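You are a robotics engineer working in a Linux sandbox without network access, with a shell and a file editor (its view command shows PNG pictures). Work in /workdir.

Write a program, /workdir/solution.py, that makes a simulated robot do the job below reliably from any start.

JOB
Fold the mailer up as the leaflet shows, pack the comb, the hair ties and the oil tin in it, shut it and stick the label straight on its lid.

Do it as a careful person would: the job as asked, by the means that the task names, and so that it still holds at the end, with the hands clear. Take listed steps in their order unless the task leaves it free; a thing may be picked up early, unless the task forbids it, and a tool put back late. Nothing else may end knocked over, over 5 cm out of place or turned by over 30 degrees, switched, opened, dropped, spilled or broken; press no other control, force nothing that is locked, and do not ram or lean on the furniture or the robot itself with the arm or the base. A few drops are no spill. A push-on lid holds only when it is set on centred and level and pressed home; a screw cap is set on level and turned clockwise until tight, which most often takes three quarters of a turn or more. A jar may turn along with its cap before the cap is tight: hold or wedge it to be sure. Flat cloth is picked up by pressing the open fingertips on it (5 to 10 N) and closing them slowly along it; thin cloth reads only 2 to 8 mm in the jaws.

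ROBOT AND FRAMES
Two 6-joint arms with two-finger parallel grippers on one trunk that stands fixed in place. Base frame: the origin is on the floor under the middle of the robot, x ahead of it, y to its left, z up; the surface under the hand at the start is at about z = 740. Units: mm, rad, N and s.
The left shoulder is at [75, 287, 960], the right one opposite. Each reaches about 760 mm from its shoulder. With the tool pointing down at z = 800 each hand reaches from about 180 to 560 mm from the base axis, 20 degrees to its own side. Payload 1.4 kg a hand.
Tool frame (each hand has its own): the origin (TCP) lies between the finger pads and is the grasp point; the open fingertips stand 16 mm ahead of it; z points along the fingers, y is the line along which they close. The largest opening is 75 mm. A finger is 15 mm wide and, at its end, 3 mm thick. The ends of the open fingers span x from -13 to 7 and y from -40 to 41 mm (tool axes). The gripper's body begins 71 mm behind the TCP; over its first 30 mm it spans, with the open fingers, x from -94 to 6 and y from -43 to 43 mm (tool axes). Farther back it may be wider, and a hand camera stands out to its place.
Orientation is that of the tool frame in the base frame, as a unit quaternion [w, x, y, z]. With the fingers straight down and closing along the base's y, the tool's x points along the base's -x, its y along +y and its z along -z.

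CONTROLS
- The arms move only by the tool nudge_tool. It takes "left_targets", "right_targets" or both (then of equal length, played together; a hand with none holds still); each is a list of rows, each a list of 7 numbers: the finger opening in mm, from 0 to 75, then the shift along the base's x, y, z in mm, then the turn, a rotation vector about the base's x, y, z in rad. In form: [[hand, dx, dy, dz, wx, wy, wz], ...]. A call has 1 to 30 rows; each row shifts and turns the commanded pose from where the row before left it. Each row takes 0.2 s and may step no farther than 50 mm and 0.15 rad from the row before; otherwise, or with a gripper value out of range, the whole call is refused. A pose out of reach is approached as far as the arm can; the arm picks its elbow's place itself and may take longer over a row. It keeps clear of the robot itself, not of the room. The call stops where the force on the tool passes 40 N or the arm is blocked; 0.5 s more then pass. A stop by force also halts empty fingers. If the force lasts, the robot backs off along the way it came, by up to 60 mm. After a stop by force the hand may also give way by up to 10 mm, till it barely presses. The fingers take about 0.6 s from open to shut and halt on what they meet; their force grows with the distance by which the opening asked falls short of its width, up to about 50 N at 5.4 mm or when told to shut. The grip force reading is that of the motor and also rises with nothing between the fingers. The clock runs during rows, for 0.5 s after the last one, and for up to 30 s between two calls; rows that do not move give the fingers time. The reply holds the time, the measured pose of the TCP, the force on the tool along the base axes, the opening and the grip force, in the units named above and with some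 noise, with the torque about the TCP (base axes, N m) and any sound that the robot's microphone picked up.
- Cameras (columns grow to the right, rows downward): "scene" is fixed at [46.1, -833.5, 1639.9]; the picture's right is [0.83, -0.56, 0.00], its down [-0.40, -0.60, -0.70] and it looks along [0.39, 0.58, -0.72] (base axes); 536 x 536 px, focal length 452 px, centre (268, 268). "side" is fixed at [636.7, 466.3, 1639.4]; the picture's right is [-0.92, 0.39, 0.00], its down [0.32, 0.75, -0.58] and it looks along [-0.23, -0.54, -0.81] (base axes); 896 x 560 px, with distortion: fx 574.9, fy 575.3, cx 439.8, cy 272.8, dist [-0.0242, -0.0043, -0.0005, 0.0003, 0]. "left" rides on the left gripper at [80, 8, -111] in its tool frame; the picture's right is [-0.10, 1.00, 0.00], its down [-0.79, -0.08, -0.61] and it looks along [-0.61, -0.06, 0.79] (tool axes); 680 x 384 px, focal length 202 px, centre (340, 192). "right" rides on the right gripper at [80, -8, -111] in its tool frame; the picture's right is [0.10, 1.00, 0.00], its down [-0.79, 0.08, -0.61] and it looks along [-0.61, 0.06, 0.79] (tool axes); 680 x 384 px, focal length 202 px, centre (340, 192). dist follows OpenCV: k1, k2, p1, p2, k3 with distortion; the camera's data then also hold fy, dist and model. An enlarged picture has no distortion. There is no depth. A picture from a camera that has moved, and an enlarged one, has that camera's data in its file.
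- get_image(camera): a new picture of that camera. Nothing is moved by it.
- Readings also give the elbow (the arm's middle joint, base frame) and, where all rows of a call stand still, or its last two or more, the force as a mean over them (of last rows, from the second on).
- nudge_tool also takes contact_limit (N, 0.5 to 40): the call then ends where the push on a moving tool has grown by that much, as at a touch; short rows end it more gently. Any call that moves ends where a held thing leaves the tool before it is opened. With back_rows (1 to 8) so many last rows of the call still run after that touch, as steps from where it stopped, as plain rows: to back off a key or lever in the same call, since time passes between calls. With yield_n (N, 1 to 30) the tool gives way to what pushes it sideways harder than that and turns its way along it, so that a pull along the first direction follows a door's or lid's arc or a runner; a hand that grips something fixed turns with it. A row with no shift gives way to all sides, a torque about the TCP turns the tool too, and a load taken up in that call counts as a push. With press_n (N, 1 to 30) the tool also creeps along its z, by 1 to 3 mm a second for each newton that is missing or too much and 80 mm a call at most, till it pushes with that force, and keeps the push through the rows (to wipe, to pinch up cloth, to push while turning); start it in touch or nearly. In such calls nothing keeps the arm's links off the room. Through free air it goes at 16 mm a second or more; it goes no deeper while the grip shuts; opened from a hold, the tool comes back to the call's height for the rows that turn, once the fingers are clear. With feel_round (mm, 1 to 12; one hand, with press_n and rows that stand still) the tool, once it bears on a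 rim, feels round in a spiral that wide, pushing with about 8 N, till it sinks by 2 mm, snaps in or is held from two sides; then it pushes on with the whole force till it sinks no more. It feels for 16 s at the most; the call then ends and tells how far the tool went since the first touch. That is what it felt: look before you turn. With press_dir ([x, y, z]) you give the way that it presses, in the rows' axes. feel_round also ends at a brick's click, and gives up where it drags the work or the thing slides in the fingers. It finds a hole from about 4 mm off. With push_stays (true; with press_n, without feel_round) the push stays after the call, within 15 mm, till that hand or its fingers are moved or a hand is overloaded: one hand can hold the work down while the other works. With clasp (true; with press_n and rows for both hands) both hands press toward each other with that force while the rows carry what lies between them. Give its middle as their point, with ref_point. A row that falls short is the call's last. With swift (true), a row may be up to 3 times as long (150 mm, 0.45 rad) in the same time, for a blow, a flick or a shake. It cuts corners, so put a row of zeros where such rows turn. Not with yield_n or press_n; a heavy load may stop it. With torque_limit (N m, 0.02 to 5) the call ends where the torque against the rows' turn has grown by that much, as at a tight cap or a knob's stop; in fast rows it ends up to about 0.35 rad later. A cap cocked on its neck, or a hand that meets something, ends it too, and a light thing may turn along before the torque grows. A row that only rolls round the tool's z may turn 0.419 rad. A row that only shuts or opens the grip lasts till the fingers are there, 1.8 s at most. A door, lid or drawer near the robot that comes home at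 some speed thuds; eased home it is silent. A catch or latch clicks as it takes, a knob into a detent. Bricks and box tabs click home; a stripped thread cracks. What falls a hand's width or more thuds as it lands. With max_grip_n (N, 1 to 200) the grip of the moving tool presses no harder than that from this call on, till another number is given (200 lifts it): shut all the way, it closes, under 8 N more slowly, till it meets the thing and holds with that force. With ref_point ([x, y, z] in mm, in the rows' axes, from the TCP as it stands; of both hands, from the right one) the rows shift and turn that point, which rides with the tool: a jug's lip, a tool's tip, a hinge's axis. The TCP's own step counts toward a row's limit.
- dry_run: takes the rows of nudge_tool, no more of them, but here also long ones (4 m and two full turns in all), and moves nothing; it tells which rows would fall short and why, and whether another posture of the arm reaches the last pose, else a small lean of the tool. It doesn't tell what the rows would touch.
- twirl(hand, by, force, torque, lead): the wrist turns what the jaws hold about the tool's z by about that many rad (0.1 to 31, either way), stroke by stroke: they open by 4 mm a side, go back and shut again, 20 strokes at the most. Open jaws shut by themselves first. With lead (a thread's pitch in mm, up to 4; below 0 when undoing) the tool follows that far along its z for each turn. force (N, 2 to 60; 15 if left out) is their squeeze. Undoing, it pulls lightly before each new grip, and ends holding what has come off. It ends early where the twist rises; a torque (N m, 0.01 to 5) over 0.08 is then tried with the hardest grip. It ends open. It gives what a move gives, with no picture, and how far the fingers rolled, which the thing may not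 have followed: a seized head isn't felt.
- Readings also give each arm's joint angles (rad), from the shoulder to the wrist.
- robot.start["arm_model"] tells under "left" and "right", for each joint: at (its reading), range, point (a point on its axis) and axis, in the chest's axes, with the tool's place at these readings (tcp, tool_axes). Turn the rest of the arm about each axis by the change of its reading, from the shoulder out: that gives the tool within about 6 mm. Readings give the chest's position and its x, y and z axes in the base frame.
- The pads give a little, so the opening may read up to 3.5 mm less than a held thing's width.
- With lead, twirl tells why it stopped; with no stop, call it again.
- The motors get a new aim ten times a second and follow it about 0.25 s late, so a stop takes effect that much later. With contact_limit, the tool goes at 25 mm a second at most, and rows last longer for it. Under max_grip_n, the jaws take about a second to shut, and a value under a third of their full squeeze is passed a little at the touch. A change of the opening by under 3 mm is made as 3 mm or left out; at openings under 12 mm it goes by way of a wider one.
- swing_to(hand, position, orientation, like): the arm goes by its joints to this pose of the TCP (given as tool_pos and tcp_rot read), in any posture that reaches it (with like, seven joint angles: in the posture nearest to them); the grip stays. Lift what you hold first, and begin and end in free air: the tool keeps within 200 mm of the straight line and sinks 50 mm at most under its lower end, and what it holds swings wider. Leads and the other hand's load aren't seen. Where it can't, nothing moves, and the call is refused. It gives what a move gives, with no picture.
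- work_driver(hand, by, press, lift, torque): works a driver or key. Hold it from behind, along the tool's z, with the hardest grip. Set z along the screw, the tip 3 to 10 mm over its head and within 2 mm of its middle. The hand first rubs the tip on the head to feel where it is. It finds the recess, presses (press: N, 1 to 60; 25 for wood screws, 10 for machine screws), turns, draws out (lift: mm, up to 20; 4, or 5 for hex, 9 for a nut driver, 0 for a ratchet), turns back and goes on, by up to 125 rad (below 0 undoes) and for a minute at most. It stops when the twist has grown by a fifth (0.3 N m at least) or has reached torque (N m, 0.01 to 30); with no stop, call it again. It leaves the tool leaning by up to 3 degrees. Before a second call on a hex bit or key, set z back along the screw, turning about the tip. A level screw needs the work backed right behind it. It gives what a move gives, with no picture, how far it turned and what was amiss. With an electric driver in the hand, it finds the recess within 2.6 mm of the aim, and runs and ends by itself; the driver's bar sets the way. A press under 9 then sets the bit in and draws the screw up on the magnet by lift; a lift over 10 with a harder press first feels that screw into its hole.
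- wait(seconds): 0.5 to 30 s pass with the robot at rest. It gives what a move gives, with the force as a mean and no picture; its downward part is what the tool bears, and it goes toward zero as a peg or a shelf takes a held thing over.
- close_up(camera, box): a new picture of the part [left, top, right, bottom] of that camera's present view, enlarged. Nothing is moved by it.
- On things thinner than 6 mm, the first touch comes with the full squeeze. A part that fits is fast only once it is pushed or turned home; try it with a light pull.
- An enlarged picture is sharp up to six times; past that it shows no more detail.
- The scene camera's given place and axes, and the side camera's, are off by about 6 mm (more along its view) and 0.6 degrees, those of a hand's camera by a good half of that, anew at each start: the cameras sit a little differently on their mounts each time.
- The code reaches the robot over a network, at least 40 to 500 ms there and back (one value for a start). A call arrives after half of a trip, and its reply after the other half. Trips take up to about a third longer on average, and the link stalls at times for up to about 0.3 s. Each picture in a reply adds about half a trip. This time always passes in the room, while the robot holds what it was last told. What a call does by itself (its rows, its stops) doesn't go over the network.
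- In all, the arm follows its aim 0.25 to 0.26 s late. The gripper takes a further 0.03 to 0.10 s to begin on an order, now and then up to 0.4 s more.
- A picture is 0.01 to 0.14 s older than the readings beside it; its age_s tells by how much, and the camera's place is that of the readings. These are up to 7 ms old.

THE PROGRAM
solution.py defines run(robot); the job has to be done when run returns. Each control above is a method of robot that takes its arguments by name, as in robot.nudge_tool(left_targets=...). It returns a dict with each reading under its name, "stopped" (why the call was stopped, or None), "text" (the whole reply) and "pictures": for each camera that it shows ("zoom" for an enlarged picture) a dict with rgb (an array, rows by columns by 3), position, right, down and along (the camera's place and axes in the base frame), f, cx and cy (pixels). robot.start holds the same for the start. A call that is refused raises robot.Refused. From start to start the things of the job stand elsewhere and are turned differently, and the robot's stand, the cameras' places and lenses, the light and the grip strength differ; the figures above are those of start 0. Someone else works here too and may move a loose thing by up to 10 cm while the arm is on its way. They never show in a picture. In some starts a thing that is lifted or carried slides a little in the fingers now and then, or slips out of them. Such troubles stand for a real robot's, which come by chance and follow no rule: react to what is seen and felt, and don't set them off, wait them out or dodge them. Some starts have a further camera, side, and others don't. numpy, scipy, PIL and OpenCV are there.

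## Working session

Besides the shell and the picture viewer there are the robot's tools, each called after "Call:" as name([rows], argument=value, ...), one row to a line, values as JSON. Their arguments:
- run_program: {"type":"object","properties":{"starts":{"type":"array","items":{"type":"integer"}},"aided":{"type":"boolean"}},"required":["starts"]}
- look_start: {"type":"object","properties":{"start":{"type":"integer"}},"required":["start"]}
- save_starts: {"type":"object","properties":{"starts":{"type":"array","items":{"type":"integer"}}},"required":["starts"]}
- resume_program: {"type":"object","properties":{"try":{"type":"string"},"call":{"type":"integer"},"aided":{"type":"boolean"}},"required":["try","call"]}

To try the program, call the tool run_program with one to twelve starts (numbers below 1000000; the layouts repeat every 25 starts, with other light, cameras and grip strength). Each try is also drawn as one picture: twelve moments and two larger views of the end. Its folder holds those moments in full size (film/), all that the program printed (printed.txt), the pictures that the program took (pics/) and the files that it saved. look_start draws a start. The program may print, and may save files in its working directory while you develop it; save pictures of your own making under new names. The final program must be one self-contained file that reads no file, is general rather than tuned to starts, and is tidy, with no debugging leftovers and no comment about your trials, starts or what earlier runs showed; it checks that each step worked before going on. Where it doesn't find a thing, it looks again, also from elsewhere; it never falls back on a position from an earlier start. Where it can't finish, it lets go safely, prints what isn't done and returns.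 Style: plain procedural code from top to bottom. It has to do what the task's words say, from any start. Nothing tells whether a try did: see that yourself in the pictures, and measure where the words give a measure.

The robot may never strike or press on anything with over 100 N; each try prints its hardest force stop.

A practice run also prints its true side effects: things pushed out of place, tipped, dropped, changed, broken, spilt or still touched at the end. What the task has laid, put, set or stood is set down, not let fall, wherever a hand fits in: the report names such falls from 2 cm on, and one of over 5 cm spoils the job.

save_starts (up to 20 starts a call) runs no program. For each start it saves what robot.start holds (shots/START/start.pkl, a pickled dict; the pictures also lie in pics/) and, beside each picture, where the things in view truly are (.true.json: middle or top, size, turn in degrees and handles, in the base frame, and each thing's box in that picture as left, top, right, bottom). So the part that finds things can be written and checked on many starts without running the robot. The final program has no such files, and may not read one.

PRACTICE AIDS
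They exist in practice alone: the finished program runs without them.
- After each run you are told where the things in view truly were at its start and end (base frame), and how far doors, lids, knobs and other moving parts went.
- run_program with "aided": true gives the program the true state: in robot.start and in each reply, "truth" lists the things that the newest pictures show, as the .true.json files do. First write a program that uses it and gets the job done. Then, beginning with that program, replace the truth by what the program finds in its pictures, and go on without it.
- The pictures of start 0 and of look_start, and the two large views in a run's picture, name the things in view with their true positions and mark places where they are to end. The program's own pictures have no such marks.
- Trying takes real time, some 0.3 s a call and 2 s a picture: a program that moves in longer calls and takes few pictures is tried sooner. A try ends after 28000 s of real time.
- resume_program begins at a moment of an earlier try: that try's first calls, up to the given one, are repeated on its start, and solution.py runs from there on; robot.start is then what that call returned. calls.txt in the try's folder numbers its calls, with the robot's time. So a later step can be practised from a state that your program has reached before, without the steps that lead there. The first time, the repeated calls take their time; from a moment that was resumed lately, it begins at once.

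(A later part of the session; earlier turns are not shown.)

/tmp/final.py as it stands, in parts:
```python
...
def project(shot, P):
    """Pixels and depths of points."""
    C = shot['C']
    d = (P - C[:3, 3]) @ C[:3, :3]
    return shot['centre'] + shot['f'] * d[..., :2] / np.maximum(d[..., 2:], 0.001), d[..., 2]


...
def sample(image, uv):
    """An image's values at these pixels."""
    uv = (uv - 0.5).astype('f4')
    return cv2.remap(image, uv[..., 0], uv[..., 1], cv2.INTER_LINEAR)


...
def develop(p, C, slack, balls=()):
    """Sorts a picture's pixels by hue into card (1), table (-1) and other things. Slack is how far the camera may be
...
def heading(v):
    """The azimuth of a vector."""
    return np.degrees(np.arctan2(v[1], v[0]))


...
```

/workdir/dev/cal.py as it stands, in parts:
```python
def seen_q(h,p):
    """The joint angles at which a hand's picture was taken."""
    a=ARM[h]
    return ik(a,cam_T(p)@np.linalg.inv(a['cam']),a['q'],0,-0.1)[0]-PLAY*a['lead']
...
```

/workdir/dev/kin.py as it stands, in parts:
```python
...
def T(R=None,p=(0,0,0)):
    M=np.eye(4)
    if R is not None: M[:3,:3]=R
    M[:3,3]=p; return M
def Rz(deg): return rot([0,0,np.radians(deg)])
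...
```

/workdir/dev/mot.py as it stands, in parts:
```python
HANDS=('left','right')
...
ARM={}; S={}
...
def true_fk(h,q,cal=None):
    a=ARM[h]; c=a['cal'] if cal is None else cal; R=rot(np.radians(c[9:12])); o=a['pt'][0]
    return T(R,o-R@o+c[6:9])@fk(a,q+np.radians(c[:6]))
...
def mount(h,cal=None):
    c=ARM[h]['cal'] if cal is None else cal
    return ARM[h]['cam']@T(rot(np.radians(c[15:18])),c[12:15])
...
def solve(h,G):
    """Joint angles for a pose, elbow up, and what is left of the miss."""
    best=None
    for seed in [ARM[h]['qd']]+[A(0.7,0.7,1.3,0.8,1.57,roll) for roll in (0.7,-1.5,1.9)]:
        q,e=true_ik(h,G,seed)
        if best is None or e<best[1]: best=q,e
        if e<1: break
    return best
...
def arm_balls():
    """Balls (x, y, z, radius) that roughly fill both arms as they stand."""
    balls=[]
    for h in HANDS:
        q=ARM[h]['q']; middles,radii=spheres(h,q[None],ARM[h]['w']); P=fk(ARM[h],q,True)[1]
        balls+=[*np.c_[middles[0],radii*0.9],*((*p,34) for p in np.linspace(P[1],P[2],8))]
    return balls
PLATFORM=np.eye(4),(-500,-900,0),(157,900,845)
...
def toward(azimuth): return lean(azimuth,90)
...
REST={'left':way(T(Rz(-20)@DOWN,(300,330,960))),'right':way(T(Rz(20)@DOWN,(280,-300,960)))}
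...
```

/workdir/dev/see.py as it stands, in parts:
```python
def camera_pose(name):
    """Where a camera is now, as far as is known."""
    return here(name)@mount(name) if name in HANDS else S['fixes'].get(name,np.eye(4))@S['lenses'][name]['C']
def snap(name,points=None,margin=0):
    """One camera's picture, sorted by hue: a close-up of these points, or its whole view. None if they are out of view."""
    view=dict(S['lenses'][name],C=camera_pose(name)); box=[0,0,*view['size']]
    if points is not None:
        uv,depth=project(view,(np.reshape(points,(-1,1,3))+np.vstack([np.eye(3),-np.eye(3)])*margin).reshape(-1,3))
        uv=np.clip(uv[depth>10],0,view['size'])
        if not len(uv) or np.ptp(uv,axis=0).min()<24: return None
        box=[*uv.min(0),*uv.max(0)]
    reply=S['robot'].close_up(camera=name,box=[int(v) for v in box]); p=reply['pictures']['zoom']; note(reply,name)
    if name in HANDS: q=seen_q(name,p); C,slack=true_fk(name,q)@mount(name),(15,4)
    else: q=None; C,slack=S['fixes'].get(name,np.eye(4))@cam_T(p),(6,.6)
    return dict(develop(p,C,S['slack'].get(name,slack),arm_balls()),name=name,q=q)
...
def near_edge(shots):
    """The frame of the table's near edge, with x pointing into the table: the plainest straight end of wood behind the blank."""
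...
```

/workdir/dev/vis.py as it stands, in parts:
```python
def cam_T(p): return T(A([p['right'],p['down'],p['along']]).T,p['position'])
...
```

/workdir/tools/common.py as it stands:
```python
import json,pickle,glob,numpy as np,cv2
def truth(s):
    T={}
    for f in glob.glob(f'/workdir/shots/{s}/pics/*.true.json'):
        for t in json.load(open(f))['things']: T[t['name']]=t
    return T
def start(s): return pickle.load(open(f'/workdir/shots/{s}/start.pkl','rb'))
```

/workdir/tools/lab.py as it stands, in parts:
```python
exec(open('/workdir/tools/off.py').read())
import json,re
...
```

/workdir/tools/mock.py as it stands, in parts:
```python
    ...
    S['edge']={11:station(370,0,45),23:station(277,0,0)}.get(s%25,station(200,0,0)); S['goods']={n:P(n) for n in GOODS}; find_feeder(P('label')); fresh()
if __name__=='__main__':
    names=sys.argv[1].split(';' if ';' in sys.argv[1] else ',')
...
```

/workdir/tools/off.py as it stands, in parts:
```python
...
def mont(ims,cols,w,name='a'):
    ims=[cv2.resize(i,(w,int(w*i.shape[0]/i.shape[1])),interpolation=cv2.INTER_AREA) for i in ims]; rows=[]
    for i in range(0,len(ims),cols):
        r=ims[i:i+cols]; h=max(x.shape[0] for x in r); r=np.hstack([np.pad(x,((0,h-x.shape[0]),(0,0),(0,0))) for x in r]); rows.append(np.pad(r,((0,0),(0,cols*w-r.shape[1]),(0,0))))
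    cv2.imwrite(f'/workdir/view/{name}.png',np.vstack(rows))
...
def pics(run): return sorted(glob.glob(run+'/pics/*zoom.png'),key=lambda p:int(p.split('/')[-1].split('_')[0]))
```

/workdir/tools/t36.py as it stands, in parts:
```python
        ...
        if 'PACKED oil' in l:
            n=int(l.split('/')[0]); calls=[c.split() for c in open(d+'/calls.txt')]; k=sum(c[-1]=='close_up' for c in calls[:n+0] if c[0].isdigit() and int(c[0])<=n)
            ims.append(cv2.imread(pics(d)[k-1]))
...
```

```bash
cd /workdir; cp old/final_089.py solution.py; cat tools/log.py; grep -h "EDGE " runs/091_*/out.txt; for s in 511 536 561; do echo == $s; grep -n "FAILED\|STOPPED" runs/091_start$s/out.txt | head -5; done; python3 tools/log.py 091_start536 'the left side' | cut -c1-220 | tail -42
```

```text
import sys,glob,re
# usage: log.py run[_startS] [from-regex [to-regex]] ; brief unless a range is given
pat=sys.argv[1]
for d in sorted(glob.glob('/workdir/runs/%s*'%pat)):
    try: L=open(d+'/out.txt').read().split('\n')
    except OSError: continue
    print('==',d.split('/')[-1])
    if len(sys.argv)>2:
        on=False
        for l in L:
            if not on and re.search(sys.argv[2],l): on=True
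            elif on and len(sys.argv)>3 and re.search(sys.argv[3],l): break
            if not on or not l: continue
            m=re.search(r'LOOK\d+ \w+ r\d+ n\d+ s(\S+) b\S+ mv \[(.*?)\] err \[(.*?)\] (.*)',l)
            if m and not m[4] and max(abs(int(v)) for v in (m[2]+' '+m[3]).split())<3: continue
            print(re.sub(r' +',' ',re.sub(r'\[ +','[',l))[:210])
    else:
        o=[]
        for l in L:
            m=re.match(r'(\S+) MARK (.*) cpu (\d+)',l)
            if m: o.append('|%s %s'%(m[1],m[2].replace('the ','')[:10]))
            m=re.search(r'^(\S+) LOOK\d+ \w+ r(\d+) n(\d+) s(\S+) b(\S+) mv \[(.*?)\] err \[(.*?)\]',l)
            if m and (max(abs(int(v)) for v in m[7].split())>3 or float(m[4])<.65): o.append('{%s s%s err %s}'%(m[1].split('/')[0],m[4],','.join(m[7].split())))
            if re.search('FAILED|IK short|STOPPED|LABEL end|out of reach| IN ',l): o.append('{'+re.sub(r' +',' ',l)[:200 if 'FAILED' in l else 60]+'}')
        print(' '.join(o))
57/91 EDGE 2.0 [ 159.3 -119.4  740. ] 11.0
52/75 EDGE 2.0 [ 217.3 -140.2  740. ] 20.7
58/97 EDGE -1.0 [ 205.1 -123.2  740. ] 12.5
56/109 EDGE 1.0 [ 218.3 -126.7  740. ] 14.7
54/79 EDGE 1.0 [192.3 -97.4 740. ] 13.0
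55/82 EDGE 1.0 [230.2 -76.5 740. ] 17.3
58/88 EDGE 2.0 [166.9 -44.9 740. ] 10.6
56/87 EDGE -1.0 [168.1 130.3 740. ] 12.8
56/98 EDGE 2.0 [188.  -99.4 740. ] 14.9
58/92 EDGE -2.0 [140.3 -54.5 740. ] 14.2
56/92 EDGE -1.0 [167.8 131.2 740. ] 13.3
56/111 EDGE -1.0 [167.5 131.3 740. ] 12.9
== 511
45:204/266 STOPPED stopped in row 29 (left hand): the force on the tool passed its limit at 40 N (the reading
174:577/835 FAILED fold_side the mailer is not to be seen as it should be ['fold_side', 'roll_side', 'bend', 'look', 'insist']
190:640/862 FAILED fold_side the mailer is not to be seen as it should be ['look', 'insist']
== 536
156:527/872 STOPPED stopped in row 6 (left hand): the held thing left the tool; the commanded pose is now the 
191:641/997 FAILED fold_side the mailer is not to be seen as it should be ['fold_side', 'roll_side', 'bend', 'look', 'insist']
207:705/1036 FAILED fold_side the mailer is not to be seen as it should be ['look', 'insist']
== 561
191:632/1191 FAILED fold_side the mailer is not to be seen as it should be ['fold_side', 'roll_side', 'bend', 'look', 'insist']
207:696/1253 FAILED fold_side the mailer is not to be seen as it should be ['look', 'insist']
570/938 again -73,-17,58 e 6,3,3 F -3,0,0 w 48.2 0.6 B -3,1,-1 fw=91 liw=108 low=90 lwt=69
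574/938 LOOK53 scrilesi r8 n545 s0.59 b0.9 mv [3 1 0] err [6 0 1] backE- 85(3)/90 inner- 65(3)/108
578/938 LOOK54 scrilesi r55 n582 s0.63 b1.0 mv [2 1 0] err [5 0 0] backE- 85(3)/90 inner- 65(3)/108
579/942 TEXT ['left hand out of reach, approached as far as the arm can: row 1 (row 1: the arm would meet the other arm; short by 6.0 mm and 0.017 rad)']
580/943 a -80,-22,52 e -2,-2,4 F -3,-2,0 w 45.2 0.0 B -4,0,0 fw=91 liw=108 low=90 lwt=69
581/947 b -90,-31,16 e -5,-11,-2 F 0,0,0 w 30.2 0.1 B -4,1,0 fw=91 liw=108 low=90 lwt=70
582/950 squeezed -100,-30,8 e -5,-10,-3 F 5,2,0 w 8.8 46.1 B -5,0,1 fw=91 liw=110 low=90 lwt=70
583/952 up -104,-31,35 e -9,-11,-3 F 0,-1,-4 w 11.1 0.9 B -11,-4,1 fw=91 liw=103 low=90 lwt=76
587/958 TEXT ['heard: click, click']
587/958 slid 20 -102,-31,28 e -7,-11,4 F -1,-2,24 w 9.5 18.9 B -6,0,1 fw=91 liw=100 low=90 lwt=80
590/964 risen -101,-21,101 e 4,-1,6 F 0,-1,-1 w 70.1 0.1 B -9,-2,1 fw=91 liw=99 low=90 lwt=80
594/964 LOOK55 scrilesi r8 n518 s0.54 b0.9 mv [-5 -2 1] err [5 -1 0] top- 90(3)/80 inner- 90(3)/99
598/964 LOOK56 scrilesi r55 n608 s0.62 b1.0 mv [-4 -1 1] err [5 0 0] top- 90(3)/80 inner- 90(3)/99
601/973 pressed l [-94 -28 65] e [-3 -8 -3] F [0 0 18] w 0.0 o [12 -6 -10] B [-3 1 0] fw=91 lbe=90 lfe=90 liw=91 low=90 lwt=89 rfe=90 riw=86 row=90 rwt=93
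606/983 TEXT ['heard: thud']
612/988 LOOK57 scrilesi r8 n1 s0.00 b11.9 mv [-1 -1 0] err [235 93 -111] outer- 85(12)
616/988 LOOK58 scrilesi r55 n0 s0.00 b90.8 mv [0 0 0] err [236 93 -111] outer- 85(12)
621/997 LOOK59 scrilesi r8 n0 s0.00 b13.2 mv [0 0 0] err [236 93 -111] outer- 85(12)
625/997 LOOK60 scrilesi r55 n7 s0.01 b7.0 mv [-117 -51 -23] err [229 220 -133] outer- 85(12)
629/997 LOOK61 scrilesi r8 n1 s0.00 b11.9 mv [-2 -2 0] err [234 96 -111] outer- 85(12)
633/997 LOOK62 scrilesi r55 n16 s0.02 b6.0 mv [-96 -38 -35] err [233 196 -146] outer- 85(12)
637/997 LOOK63 scrilesi r8 n0 s0.00 b13.2 mv [0 0 0] err [236 93 -111] outer- 85(12)
641/997 LOOK64 scrilesi r55 n6 s0.01 b50.8 mv [0 -31 10] err [207 104 -100] outer- 85(12)
641/997 FAILED fold_side the mailer is not to be seen as it should be ['fold_side', 'roll_side', 'bend', 'look', 'insist']
643/1009 IK short left 66.9 [321.1 10.1 988.7] [46.5 41.8 43.8 86.3 89.1 -4.1]
651/1016 LOOK65 scrilesi r30 n0 s0.00 b49.5 mv [0 0 0] err [236 93 -111] frontE- 90(20) backE- 82(20) outer- 90(20) top- 90(20) inner- 90(20)
655/1016 LOOK66 scrilesi r55 n19 s0.02 b5.8 mv [-128 -89 5] err [198 244 -106] frontE- 90(20) backE- 82(20) outer- 90(20) top- 90(20) inner- 90(20)
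660/1022 LOOK67 scrilesi r30 n0 s0.00 b49.5 mv [0 0 0] err [236 93 -111] frontE- 90(20) backE- 82(20) outer- 90(20) top- 90(20) inner- 90(20)
664/1022 LOOK68 scrilesi r55 n0 s0.00 b90.8 mv [0 0 0] err [236 93 -111] frontE- 90(20) backE- 82(20) outer- 90(20) top- 90(20) inner- 90(20)
668/1022 LOOK69 scrilesi r30 n0 s0.00 b49.5 mv [0 0 0] err [236 93 -111] frontE- 90(20) backE- 82(20) outer- 90(20) top- 90(20) inner- 90(20)
672/1022 LOOK70 scrilesi r55 n0 s0.00 b90.8 mv [0 0 0] err [236 93 -111] frontE- 90(20) backE- 82(20) outer- 90(20) top- 90(20) inner- 90(20)
676/1022 LOOK71 scrilesi r30 n0 s0.00 b49.5 mv [0 0 0] err [236 93 -111] frontE- 90(20) backE- 82(20) outer- 90(20) top- 90(20) inner- 90(20)
680/1022 LOOK72 scrilesi r55 n0 s0.00 b90.8 mv [0 0 0] err [236 93 -111] frontE- 90(20) backE- 82(20) outer- 90(20) top- 90(20) inner- 90(20)
685/1036 LOOK73 scrilesi r30 n47 s0.06 b5.0 mv [13 -57 21] err [178 100 -90] frontE- 90(20) backE- 82(20) outer- 77(1) top- 93(14) inner- 94(14)
689/1036 LOOK74 scrilesi r55 n10 s0.01 b7.3 mv [7 -61 3] err [176 107 -107] frontE- 73(3) backE- 82(20) outer- 89(7) top- 90(20) inner- 90(20)
693/1036 LOOK75 scrilesi r30 n48 s0.07 b5.0 mv [13 -56 21] err [178 100 -90] frontE- 90(20) backE- 82(20) outer- 77(1) top- 93(14) inner- 94(14)
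697/1036 LOOK76 scrilesi r55 n6 s0.01 b40.5 mv [2 -58 9] err [181 111 -101] frontE- 90(20) backE- 82(20) outer- 90(12) top- 90(20) inner- 90(20)
701/1036 LOOK77 scrilesi r30 n53 s0.07 b4.8 mv [16 -63 21] err [171 100 -90] frontE- 84(2) backE- 82(20) outer- 100(5) top- 94(14) inner- 93(15)
705/1036 LOOK78 scrilesi r55 n17 s0.04 b6.9 mv [-129 -89 2] err [198 245 -108] frontE- 90(20) backE- 82(20) outer- 90(20) top- 90(20) inner- 90(20)
705/1036 FAILED fold_side the mailer is not to be seen as it should be ['look', 'insist']
707/1049 IK short left 59.9 [318.2 11.8 989.7] [46.7 40.2 46.4 86.3 89.4 -4.1]
709/1052 IK short right 32.0 [353.3 -223.5 1039.6] [21.7 13.7 75.2 86.3 88.7 -49.7]
```

View /workdir/runs/091_start536/film.png

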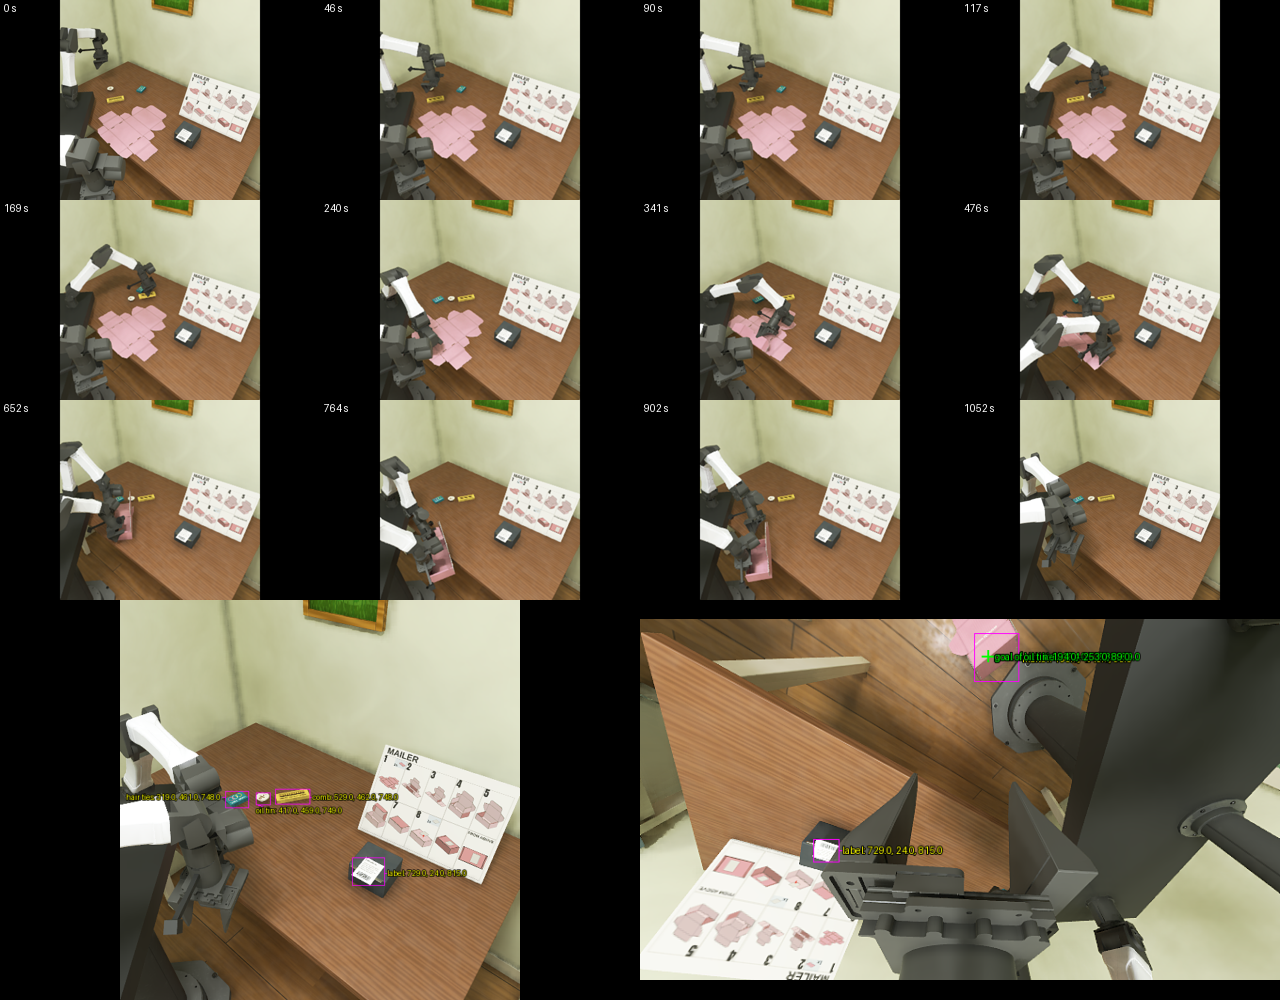

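```bash
cd /workdir; cat > /tmp/t2.py <<'E'
exec(open('/workdir/tools/off.py').read())
import json,re
def edge_shots(run):
    run='/workdir/runs/'+run; arm,st,tr=pickle.load(open(run+'/mark_putting_the_goods_aside.pkl','rb')); ARM.update(arm); S.update(st)
    n=int([l for l in open(run+'/out.txt') if 'EDGE ' in l][0].split('/')[0])
    calls=[l.split() for l in open(run+'/calls.txt')][:n]; k=sum(c[3]=='close_up' for c in calls); names=list(S['lenses']); P=pics(run)[k-len(names):k]
    for h in HANDS: ARM[h]['q']=solve(h,REST[h]['G'])[0]
    out=[]
    for name,fn in zip(names,P):
        j=json.load(open(fn[:-4]+'.json')); out.append(dict(develop(dict(rgb=cv2.imread(fn)[...,::-1],f=j['f'],cx=j['cx'],cy=j['cy']),camera_pose(name),(1,1),arm_balls()),name=name))
    return out
if __name__=='__main__':
    ims=[]
    for r in ('511','536','561'):
        shots=edge_shots('091_start'+r)
        for sh in shots:
            print(r,sh['name'],sh['C'][:3,3],end=' '); near_edge([sh])
            X,Y=np.meshgrid(np.arange(800,-100,-3.),np.arange(700,-500,-3.),indexing='ij')
            uv=project(sh,np.stack([X,Y,0*X+740],-1))[0]; im=sample(sh['rgb']*(1-.5*sh['arms'][...,None]),uv)[...,::-1].astype('u1').copy()
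            ims.append(cv2.putText(im,r+sh['name'],(5,25),0,.8,(255,255,255),2))
    mont(ims,4,400)
E
python3 /tmp/t2.py
```

```text
511 scene [ 883.1 -818.  1771.1] EDGE 44.0 [325.3  54.  740. ] 3.404937267303467
511 right [ 207.6 -335.1 1072.7] EDGE -2.0 [168.2 134.4 740. ] 4.27972412109375
511 left [ 228.3  364.5 1075.7] EDGE 0.0 [156.1 126.3 740. ] 4.800000190734863
511 side [ 1196.9 -1611.8  2123.4] EDGE 44.0 [322.4  51.3 740. ] 4.029834747314453
536 scene [ 523.1 -656.3 1634.9] EDGE 45.0 [323.4  50.7 740. ] 3.212827682495117
536 right [ 206.4 -338.4 1072.5] EDGE -2.0 [164.  135.3 740. ] 4.914144992828369
536 left [ 228.9  363.5 1069.1] EDGE 0.0 [159.8 127.1 740. ] 4.830718994140625
536 side [ 1111.5 -1038.2  2136.5] EDGE -1.0 [ 87.9 132.5 740. ] 3.8164756298065186
561 scene [ 773.6 -637.  1465.9] EDGE -2.0 [ 55.7 139.3 740. ] 3.7227423191070557
561 right [ 208.3 -334.4 1074.9] EDGE -1.0 [155.5 131.5 740. ] 5.0111894607543945
561 left [ 229.7  362.6 1072.1] EDGE -1.0 [155.5 131.5 740. ] 4.730159759521484
561 side [  994.  -1221.7  1872.3] EDGE 44.0 [321.8  52.2 740. ] 3.521306037902832
```

View /workdir/view/a.png

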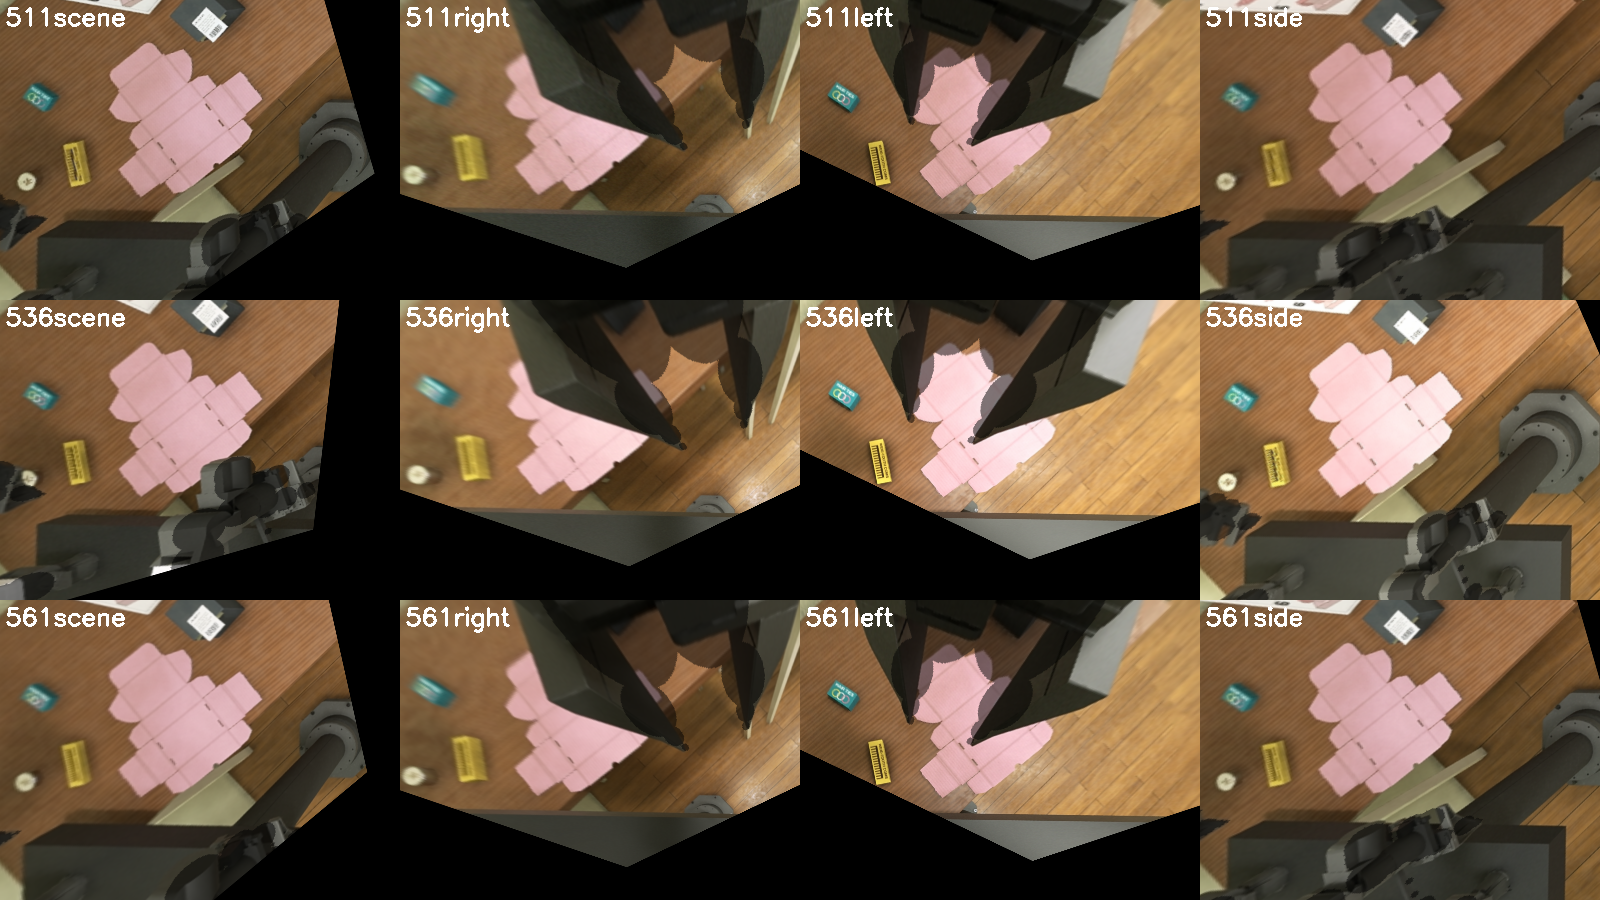

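```bash
cd /workdir; cat > /tmp/t3.py <<'E'
exec(open('/workdir/tools/off.py').read())
import json,re,time
def cal_shots(run):
    arm,st,tr=pickle.load(open(run+'/mark_putting_the_goods_aside.pkl','rb')) if os.path.exists(run+'/mark_putting_the_goods_aside.pkl') else None
    ARM.update(arm); S.update(st); L=open(run+'/out.txt').read().split('\n')
    a=int([l for l in L if 'FOUND label' in l][0].split('pic ')[1]); n=int([l for l in L if ' views ' in l][0].split('/')[0])
    calls=[l.split() for l in open(run+'/calls.txt')][:n]; k=sum(c[3]=='close_up' for c in calls); P=pics(run)[a:k]; out=[]
    for h in HANDS: ARM[h]['q']=solve(h,REST[h]['G'])[0]
    h='right'; count=0
    for i,fn in enumerate(P):
        j=json.load(open(fn[:-4]+'.json')); p=dict(j,rgb=cv2.imread(fn)[...,::-1])
        if i<2: name=('scene','side')[i]; C=S['fixes'].get(name,np.eye(4))@cam_T(p)
        else:
            if count>3 and j['position'][1]>300 and j['position'][2]>1050 and h=='right': ARM[h]['q']=solve(h,REST[h]['G'])[0]; h='left'
            name=h; count+=1; ARM[h]['lead']*=0; ARM[h]['q']=solve(h,cam_T(p)@np.linalg.inv(ARM[h]['cam']))[0]; ARM[h]['q']=q=seen_q(h,p); C=true_fk(h,q)@mount(h)
        out.append(dict(develop(p,C,(1,1),arm_balls()),name=name))
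    return out
def near_edge(shots):
    turn,out,aside=np.meshgrid(np.arange(-60,61.,1.5),np.arange(30,330,4.),np.arange(-500,501,25.),indexing='ij')
    cos,sin=np.cos(np.radians(turn)),np.sin(np.radians(turn)); middle=S['B'][:3,3]; score=0
    points=middle+np.stack([-out*cos-aside*sin,aside*cos-out*sin,0*out],-1); ahead=points[...,:1]>PLATFORM[2][0]+30
    for shot in shots:
        uv=project(shot,points.reshape(-1,aside.shape[-1],3))[0]; images=shot['rgb'],shot['kind']<0,(shot['arms']==0)&(shot['kind']<=0)
        colour,wood,bare=(sample(image.astype('f4'),uv).reshape(*turn.shape,-1)*ahead for image in images)
        step=np.abs(np.log((colour[:,3:]+10)/(colour[:,:-3]+10))).max(-1,keepdims=True)
        score+=(np.clip(step-0.1,-0.05,0.15)*wood[:,:-3]*bare[:,3:]*bare[:,:-3]).sum((2,3))
    best=*np.unravel_index(score.argmax(),score.shape),0; E=T(Rz(turn[best]),middle-toward(turn[best])*(out[best]+6))
    return 'az %4.0f x0 %4.0f score %4.1f / %4.1f'%(heading(E[:3,0]),E[:2,3]@E[:2,0]/E[0,0],score.max(),score[np.abs(turn[:,0,0]-turn[best])>12].max())
import os
for run in sorted(glob.glob('/workdir/runs/091_*')):
    sh=cal_shots(run); t0=time.process_time(); a=near_edge(sh); t=time.process_time()-t0
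    print(run[-3:],len(sh),a,'|',near_edge(sh[:1]+sh[2:]),'|',near_edge(sh[:2]),'%.1f'%t)
E
python3 /tmp/t3.py
```

```text
500 20 az   -2 x0  194 score  8.7 /  4.9 | az   -2 x0  194 score  7.7 /  4.9 | az    0 x0  199 score  2.8 /  1.3 0.5
501 17 az    2 x0  214 score 25.6 /  3.8 | az    2 x0  214 score 23.9 /  3.7 | az    2 x0  210 score  3.6 /  1.7 0.4
502 20 az   -2 x0  204 score 16.6 /  3.6 | az   -2 x0  204 score 14.7 /  3.5 | az    0 x0  209 score  4.9 /  1.2 0.5
503 19 az    0 x0  218 score 21.0 /  8.1 | az    0 x0  218 score 19.4 /  6.7 | az  -21 x0  296 score  2.8 /  2.8 0.5
504 19 az    0 x0  196 score 19.4 /  3.8 | az    0 x0  196 score 19.4 /  3.6 | az    0 x0  200 score  2.6 /  1.3 0.5
505 19 az    2 x0  224 score 23.5 /  5.6 | az    2 x0  224 score 21.4 /  5.2 | az    2 x0  224 score  3.5 /  1.0 0.5
506 20 az    2 x0  202 score 12.1 /  4.7 | az    2 x0  202 score 10.6 /  4.7 | az    2 x0  202 score  3.0 /  1.0 0.5
511 19 az   44 x0  382 score 17.2 /  3.6 | az   44 x0  382 score 16.2 /  3.5 | az   45 x0  379 score  2.4 /  1.2 0.5
516 19 az    0 x0  196 score  9.9 /  6.1 | az    0 x0  196 score  8.4 /  5.3 | az    2 x0  197 score  3.0 /  1.1 0.5
521 20 az   -2 x0  194 score 12.5 /  7.1 | az   -2 x0  194 score 11.4 /  6.8 | az    0 x0  196 score  2.3 /  1.1 0.5
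536 19 az   44 x0  388 score 18.5 /  4.1 | az   44 x0  388 score 17.6 /  3.6 | az   45 x0  380 score  2.4 /  1.2 0.5
561 19 az   45 x0  374 score 17.3 /  3.9 | az   45 x0  374 score 16.4 /  3.3 | az   45 x0  380 score  2.4 /  1.1 0.5
```

```bash
cd /workdir; python3 tools/log.py 091_start521 'MARK the front' | cut -c1-230 | head -90
```

```text
== 091_start521
142/187 MARK the front wall cpu 9 20:57:08
145/187 slide [308.2 -60.6] -117.7 [375. 50.] -50.0 {'left': (-110, 20), 'right': (110, 20)}
159/210 LOOK4 scrilesi r18 n55 s0.06 b1.6 mv [24 -29 -3] err [17 46 33] 
163/210 LOOK5 scrilesi r55 n827 s0.95 b0.9 mv [-16 -56 -36] err [1 1 0] 
167/210 slide [322.5 26.2] -86.4 [375. 50.] -50.0 {'left': (-120, 90), 'right': (110, -20)}
180/232 LOOK8 scrilesi r18 n832 s0.94 b0.9 mv [-8 -9 -7] err [0 0 0] 
184/232 slide [362.9 50.6] -56.9 [375. 50.] -50.0 {'left': (-120, 90), 'right': (0, -90)}
197/248 LOOK11 scrilesi r18 n890 s0.93 b0.9 mv [-3 -2 -2] err [1 0 0] 
213/268 closed -4,-89,-1 e -4,-5,-2 F -2,3,27 w 66.9 6.0 B 0,-2,0 
214/269 closed -3,-89,-1 e -3,-3,-1 F -1,3,26 w 64.5 8.8 B -1,-3,0 
215/271 lifted -3,-86,1 e -3,0,-2 F 1,0,20 w 64.2 7.0 B -1,-3,0 fw=3
216/277 grip -3,-86,1 e -3,0,-2 F 1,0,19 w 63.9 13.2 B -1,-3,0 fw=3
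218/285 rolled -1,-79,17 e -1,5,-4 F -3,0,18 w 43.5 0.0 B 0,-1,0 fw=9
225/298 LOOK14 scrilesi r8 n739 s0.92 b0.9 mv [0 -1 0] err [0 0 0] front 9(0)/9
238/310 closed -5,-88,-1 e -5,-3,-2 F 1,2,27 w 68.7 10.9 B 1,-1,1 fw=6
239/312 lifted -5,-85,1 e -5,0,-2 F 2,1,20 w 68.1 7.8 B 1,-1,1 fw=9
240/318 grip -5,-86,1 e -5,-1,-2 F 2,1,20 w 67.5 14.1 B 1,-1,1 fw=9
241/323 STOPPED stopped in row 26 (left hand): the force on the tool passed its limit at 40 N (the reading
242/326 rolled -1,-77,16 e -1,7,-5 F -4,1,20 w 44.7 0.0 B 1,1,0 fw=15
249/339 LOOK17 scrilesi r8 n749 s0.91 b0.9 mv [1 0 0] err [0 -1 0] front 15(0)/15
256/348 anchor l [43 41 2] e [-7 1 -1] F [-3 1 25] w 0.0 o [2 2 1] B [0 1 0] fw=15
262/355 under r [77 -124 10] e [-2 -3 -1] F [0 -3 2] w 0.0 o [-6 1 -1] B [0 1 0] fw=14
263/358 STOPPED stopped in row 15 (left hand): the force on the tool passed its limit at 40 N (the reading
264/360 pushed r [88 -105 26] e [10 -54 -32] F [0 -16 5] w 0.0 o [-4 7 -1] B [3 9 3] fw=26
273/376 LOOK20 scrilesi r8 n792 s0.95 b0.9 mv [4 8 3] err [1 0 0] front 15(0)/15
280/384 anchor l [43 34 2] e [-7 -6 -1] F [-3 0 24] w 0.0 o [0 2 6] B [-1 0 0] fw=15
286/391 under r [78 -124 12] e [0 -3 2] F [0 -3 2] w 0.0 o [-7 -7 -1] B [-1 0 0] fw=15
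287/394 STOPPED stopped in row 14 (left hand): the force on the tool passed its limit at 40 N (the reading
288/397 pushed r [89 -109 20] e [11 -58 -38] F [-1 -17 5] w 0.0 o [-6 1 -1] B [2 7 3] fw=20
297/412 LOOK23 scrilesi r8 n785 s0.95 b0.9 mv [3 7 3] err [1 0 0] front 16(0)/16
304/420 anchor l [44 33 2] e [-6 -7 -1] F [-2 1 24] w 0.0 o [1 3 6] B [-1 0 0] fw=16
310/428 under r [79 -124 11] e [1 -3 0] F [0 -3 1] w 0.0 o [-6 -7 -1] B [0 0 0] fw=15
311/432 STOPPED stopped in row 17 (left hand): the force on the tool passed its limit at 40 N (the reading
312/433 pushed r [88 -105 25] e [10 -54 -34] F [1 -16 6] w 0.0 o [-5 2 -1] B [1 8 3] fw=24
317/450 RESYNC 9.7
323/452 LOOK26 scrilesi r8 n775 s0.95 b0.9 mv [2 8 3] err [1 0 0] front 16(0)/16
330/460 anchor l [44 33 2] e [-6 -7 -1] F [0 1 23] w 0.0 o [0 1 -1] B [-1 0 0] fw=16
336/468 under r [79 -123 10] e [1 -3 -2] F [-1 -3 1] w 0.0 o [-6 -8 -1] B [0 0 0] fw=16
337/471 STOPPED stopped in row 15 (left hand): the force on the tool passed its limit at 40 N (the reading
338/473 pushed r [86 -110 18] e [8 -59 -40] F [1 -16 5] w 0.0 o [-6 -1 0] B [1 7 2] fw=20
347/489 LOOK29 scrilesi r8 n778 s0.95 b0.9 mv [2 6 2] err [0 0 0] front 17(0)/17
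354/497 anchor l [43 33 3] e [-7 -7 0] F [-2 1 25] w 0.0 o [1 3 6] B [0 0 0] fw=17
360/504 under r [76 -123 13] e [-2 -3 1] F [1 -3 1] w 0.0 o [-7 -7 -1] B [0 0 0] fw=17
361/508 STOPPED stopped in row 15 (left hand): the force on the tool passed its limit at 40 N (the reading
362/510 pushed r [83 -111 19] e [5 -60 -39] F [1 -17 5] w 0.0 o [-7 -1 -1] B [2 6 2] fw=19
371/526 LOOK32 scrilesi r8 n773 s0.95 b0.9 mv [2 6 2] err [1 0 1] front 18(0)/18
378/534 anchor l [41 32 2] e [-9 -8 -1] F [-3 1 25] w 0.0 o [-1 0 4] B [0 -1 -1] fw=18
384/541 under r [76 -123 13] e [-2 -3 0] F [0 -3 0] w 0.0 o [-8 -9 -1] B [0 0 0] fw=18
385/545 pushed r [78 -59 53] e [0 -8 -5] F [-1 -5 1] w 0.0 o [-8 -7 -1] B [0 1 0] fw=91
394/561 LOOK35 scrilesi r8 n892 s0.93 b0.9 mv [1 1 0] err [1 0 0] front 51(0)/51
394/561 IK short left 52.9 [347.8 -53.2 840.4] [59.8 83.8 3.9 86.3 126.9 28.4]
394/561 FAILED raise_front the left hand cannot reach its work ['raise_front', 'overbend_front', 'swing', 'insist']
406/575 LOOK36 scrilesi r30 n954 s0.95 b0.9 mv [0 0 0] err [1 0 0] front 51(0)
406/575 IK short left 52.2 [347.9 -53. 840.5] [59.7 83.8 3.9 86.3 126.8 28.3]
406/575 FAILED raise_front the left hand cannot reach its work ['raise_front', 'overbend_front', 'swing', 'insist']
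```

```bash
cd /workdir; python3 tools/log.py 091_start500 'MARK packing' | cut -c1-230 | head -50; python3 tools/log.py 091_start502 'MARK putting' | cut -c1-200 | head -50
```

```text
== 091_start500
577/948 MARK packing cpu 36 21:15:56
584/956 wall r [59 -61 40] e [1 0 -2] F [2 0 4] w 2.5 o [2 0 1] B [2 0 -1] bw=89 fw=89
586/962 dragged r [60 -62 41] e [2 -1 -1] F [1 0 3] w 2.5 o [2 -1 2] B [4 -3 -1] bw=89 fw=89
594/969 LOOK55 scrilesi r8 n1042 s0.89 b1.1 mv [3 -3 0] err [-1 -1 0] 
599/974 FOUND comb [565.4 458.9] 10 mis 9.7 err [7 1 0] pic 303
604/983 got comb l [-128 457 15] e [4 4 8] F [-4 -6 16] w 74.5 o [-1 -1 0] B [1 1 0] fw=89
628/1000 FOUND comb [521.8 401.3] 10 mis 2.7 err [4 3 0] pic 323
633/1005 FOUND comb [525.3 400.3] 10 mis 8.5 err [7 2 0] pic 327
637/1015 got comb l [-122 381 7] e [1 -1 0] F [0 0 0] w 39.2 o [-2 -3 -1] B [1 1 0] bw=89 fw=89
646/1030 set l [2 -2 9] e [0 -5 -1] F [1 2 6] w 39.2 o [-2 -3 -1] B [1 1 0] bw=89 fw=89
651/1042 pushed l [3 15 9] e [1 -5 -2] F [0 -1 1] w 0.0 o [-2 -3 -1] B [2 2 0] bw=89 fw=89
654/1046 PACKED comb 69.78125
654/1046 IN comb [-11 36 2] 751.0 0
660/1054 FOUND hair ties [350.3 456. ] 10 mis 6.1 err [4 1 0] pic 336
664/1064 got hair ties l [-289 305 6] e [0 0 -1] F [0 -2 1] w 47.2 o [-3 -4 -1] B [2 2 0] fw=89
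666/1074 STOPPED stopped in row 30 (left hand): the held thing left the tool; the commanded pose is now the
666/1074 TEXT ['heard: thud']
696/1102 FAILED pack the hair ties is not to be seen ['pack', 'find']
722/1134 LOOK60 scrilesi r15 n861 s0.89 b1.1 mv [2 -9 0] err [-1 0 0] 
736/1146 LOOK62 scrilesi r15 n917 s0.85 b1.1 mv [6 -22 -8] err [-1 0 0] 
743/1155 wall r [57 -60 42] e [-1 1 0] F [1 0 4] w 2.5 o [0 -1 -1] B [1 1 0] bw=90 fw=89
745/1159 dragged r [59 -61 46] e [1 -1 4] F [3 1 7] w 2.5 o [0 -1 -1] B [4 -3 -1] bw=90 fw=90
753/1167 LOOK64 scrilesi r8 n905 s0.89 b1.2 mv [3 -2 -1] err [-1 0 0] 
771/1178 FOUND hair ties [391.3 -13.2] 38 mis 10.6 err [-7 -20 -11] pic 404
772/1185 RESYNC 8.8
786/1187 route first left 33.0 [3.2 53.4]
805/1212 FAILED pack the hair ties is not to be seen ['pack', 'take_up', 'find']
== 091_start502
84/110 MARK putting the goods aside cpu 7 20:54:51
89/118 FOUND hair ties [449.2 201.3] 127 mis 3.2 err [-5 -2 -1] pic 64
92/127 got hair ties l [-327 134 6] e [-1 0 -1] F [-1 2 1] w 47.2 o [-1 3 5] B [0 0 0] 
95/134 set hair ties l [-580 25 7] e [1 -3 1] F [1 0 4] w 47.2 o [-1 3 5] B [0 0 0] 
101/137 FOUND hair ties [338.6 449.5] 9 mis 1.3 err [-4 1 179] pic 68
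106/143 FOUND comb [495.9 97. ] 160 mis 5.9 err [-8 -1 -1] pic 72
111/155 got comb l [-223 184 11] e [0 2 4] F [1 0 0] w 38.9 o [-1 4 5] B [0 0 0] 
114/163 set comb l [-583 235 17] e [0 -3 11] F [-1 -1 8] w 38.9 o [-1 3 5] B [0 0 0] 
120/166 FOUND comb [541.5 440.9] 9 mis 2.4 err [0 11 178] pic 76
125/171 FOUND oil tin [646.8 67.3] 56 mis 1.2 err [-4 -8 -52] pic 80
128/184 got oil tin l [-193 336 7] e [2 3 0] F [-2 -5 1] w 0.0 o [-1 3 5] B [0 0 0] 
134/188 FOUND oil tin [741.6 32.8] 137 mis 3.5 err [-9 -7 29] pic 84
134/188 FAILED clear_table the oil tin is out of reach ['clear_table', 'park', 'draw_in', 'insist']
146/203 FAILED clear_table the oil tin is out of reach ['clear_table', 'park', 'draw_in', 'insist']
148/208 IK short left 2.1 [299.3 329.8 1011.3] [-2.9 3.1 95.6 86.3 93.4 -21.5]
```

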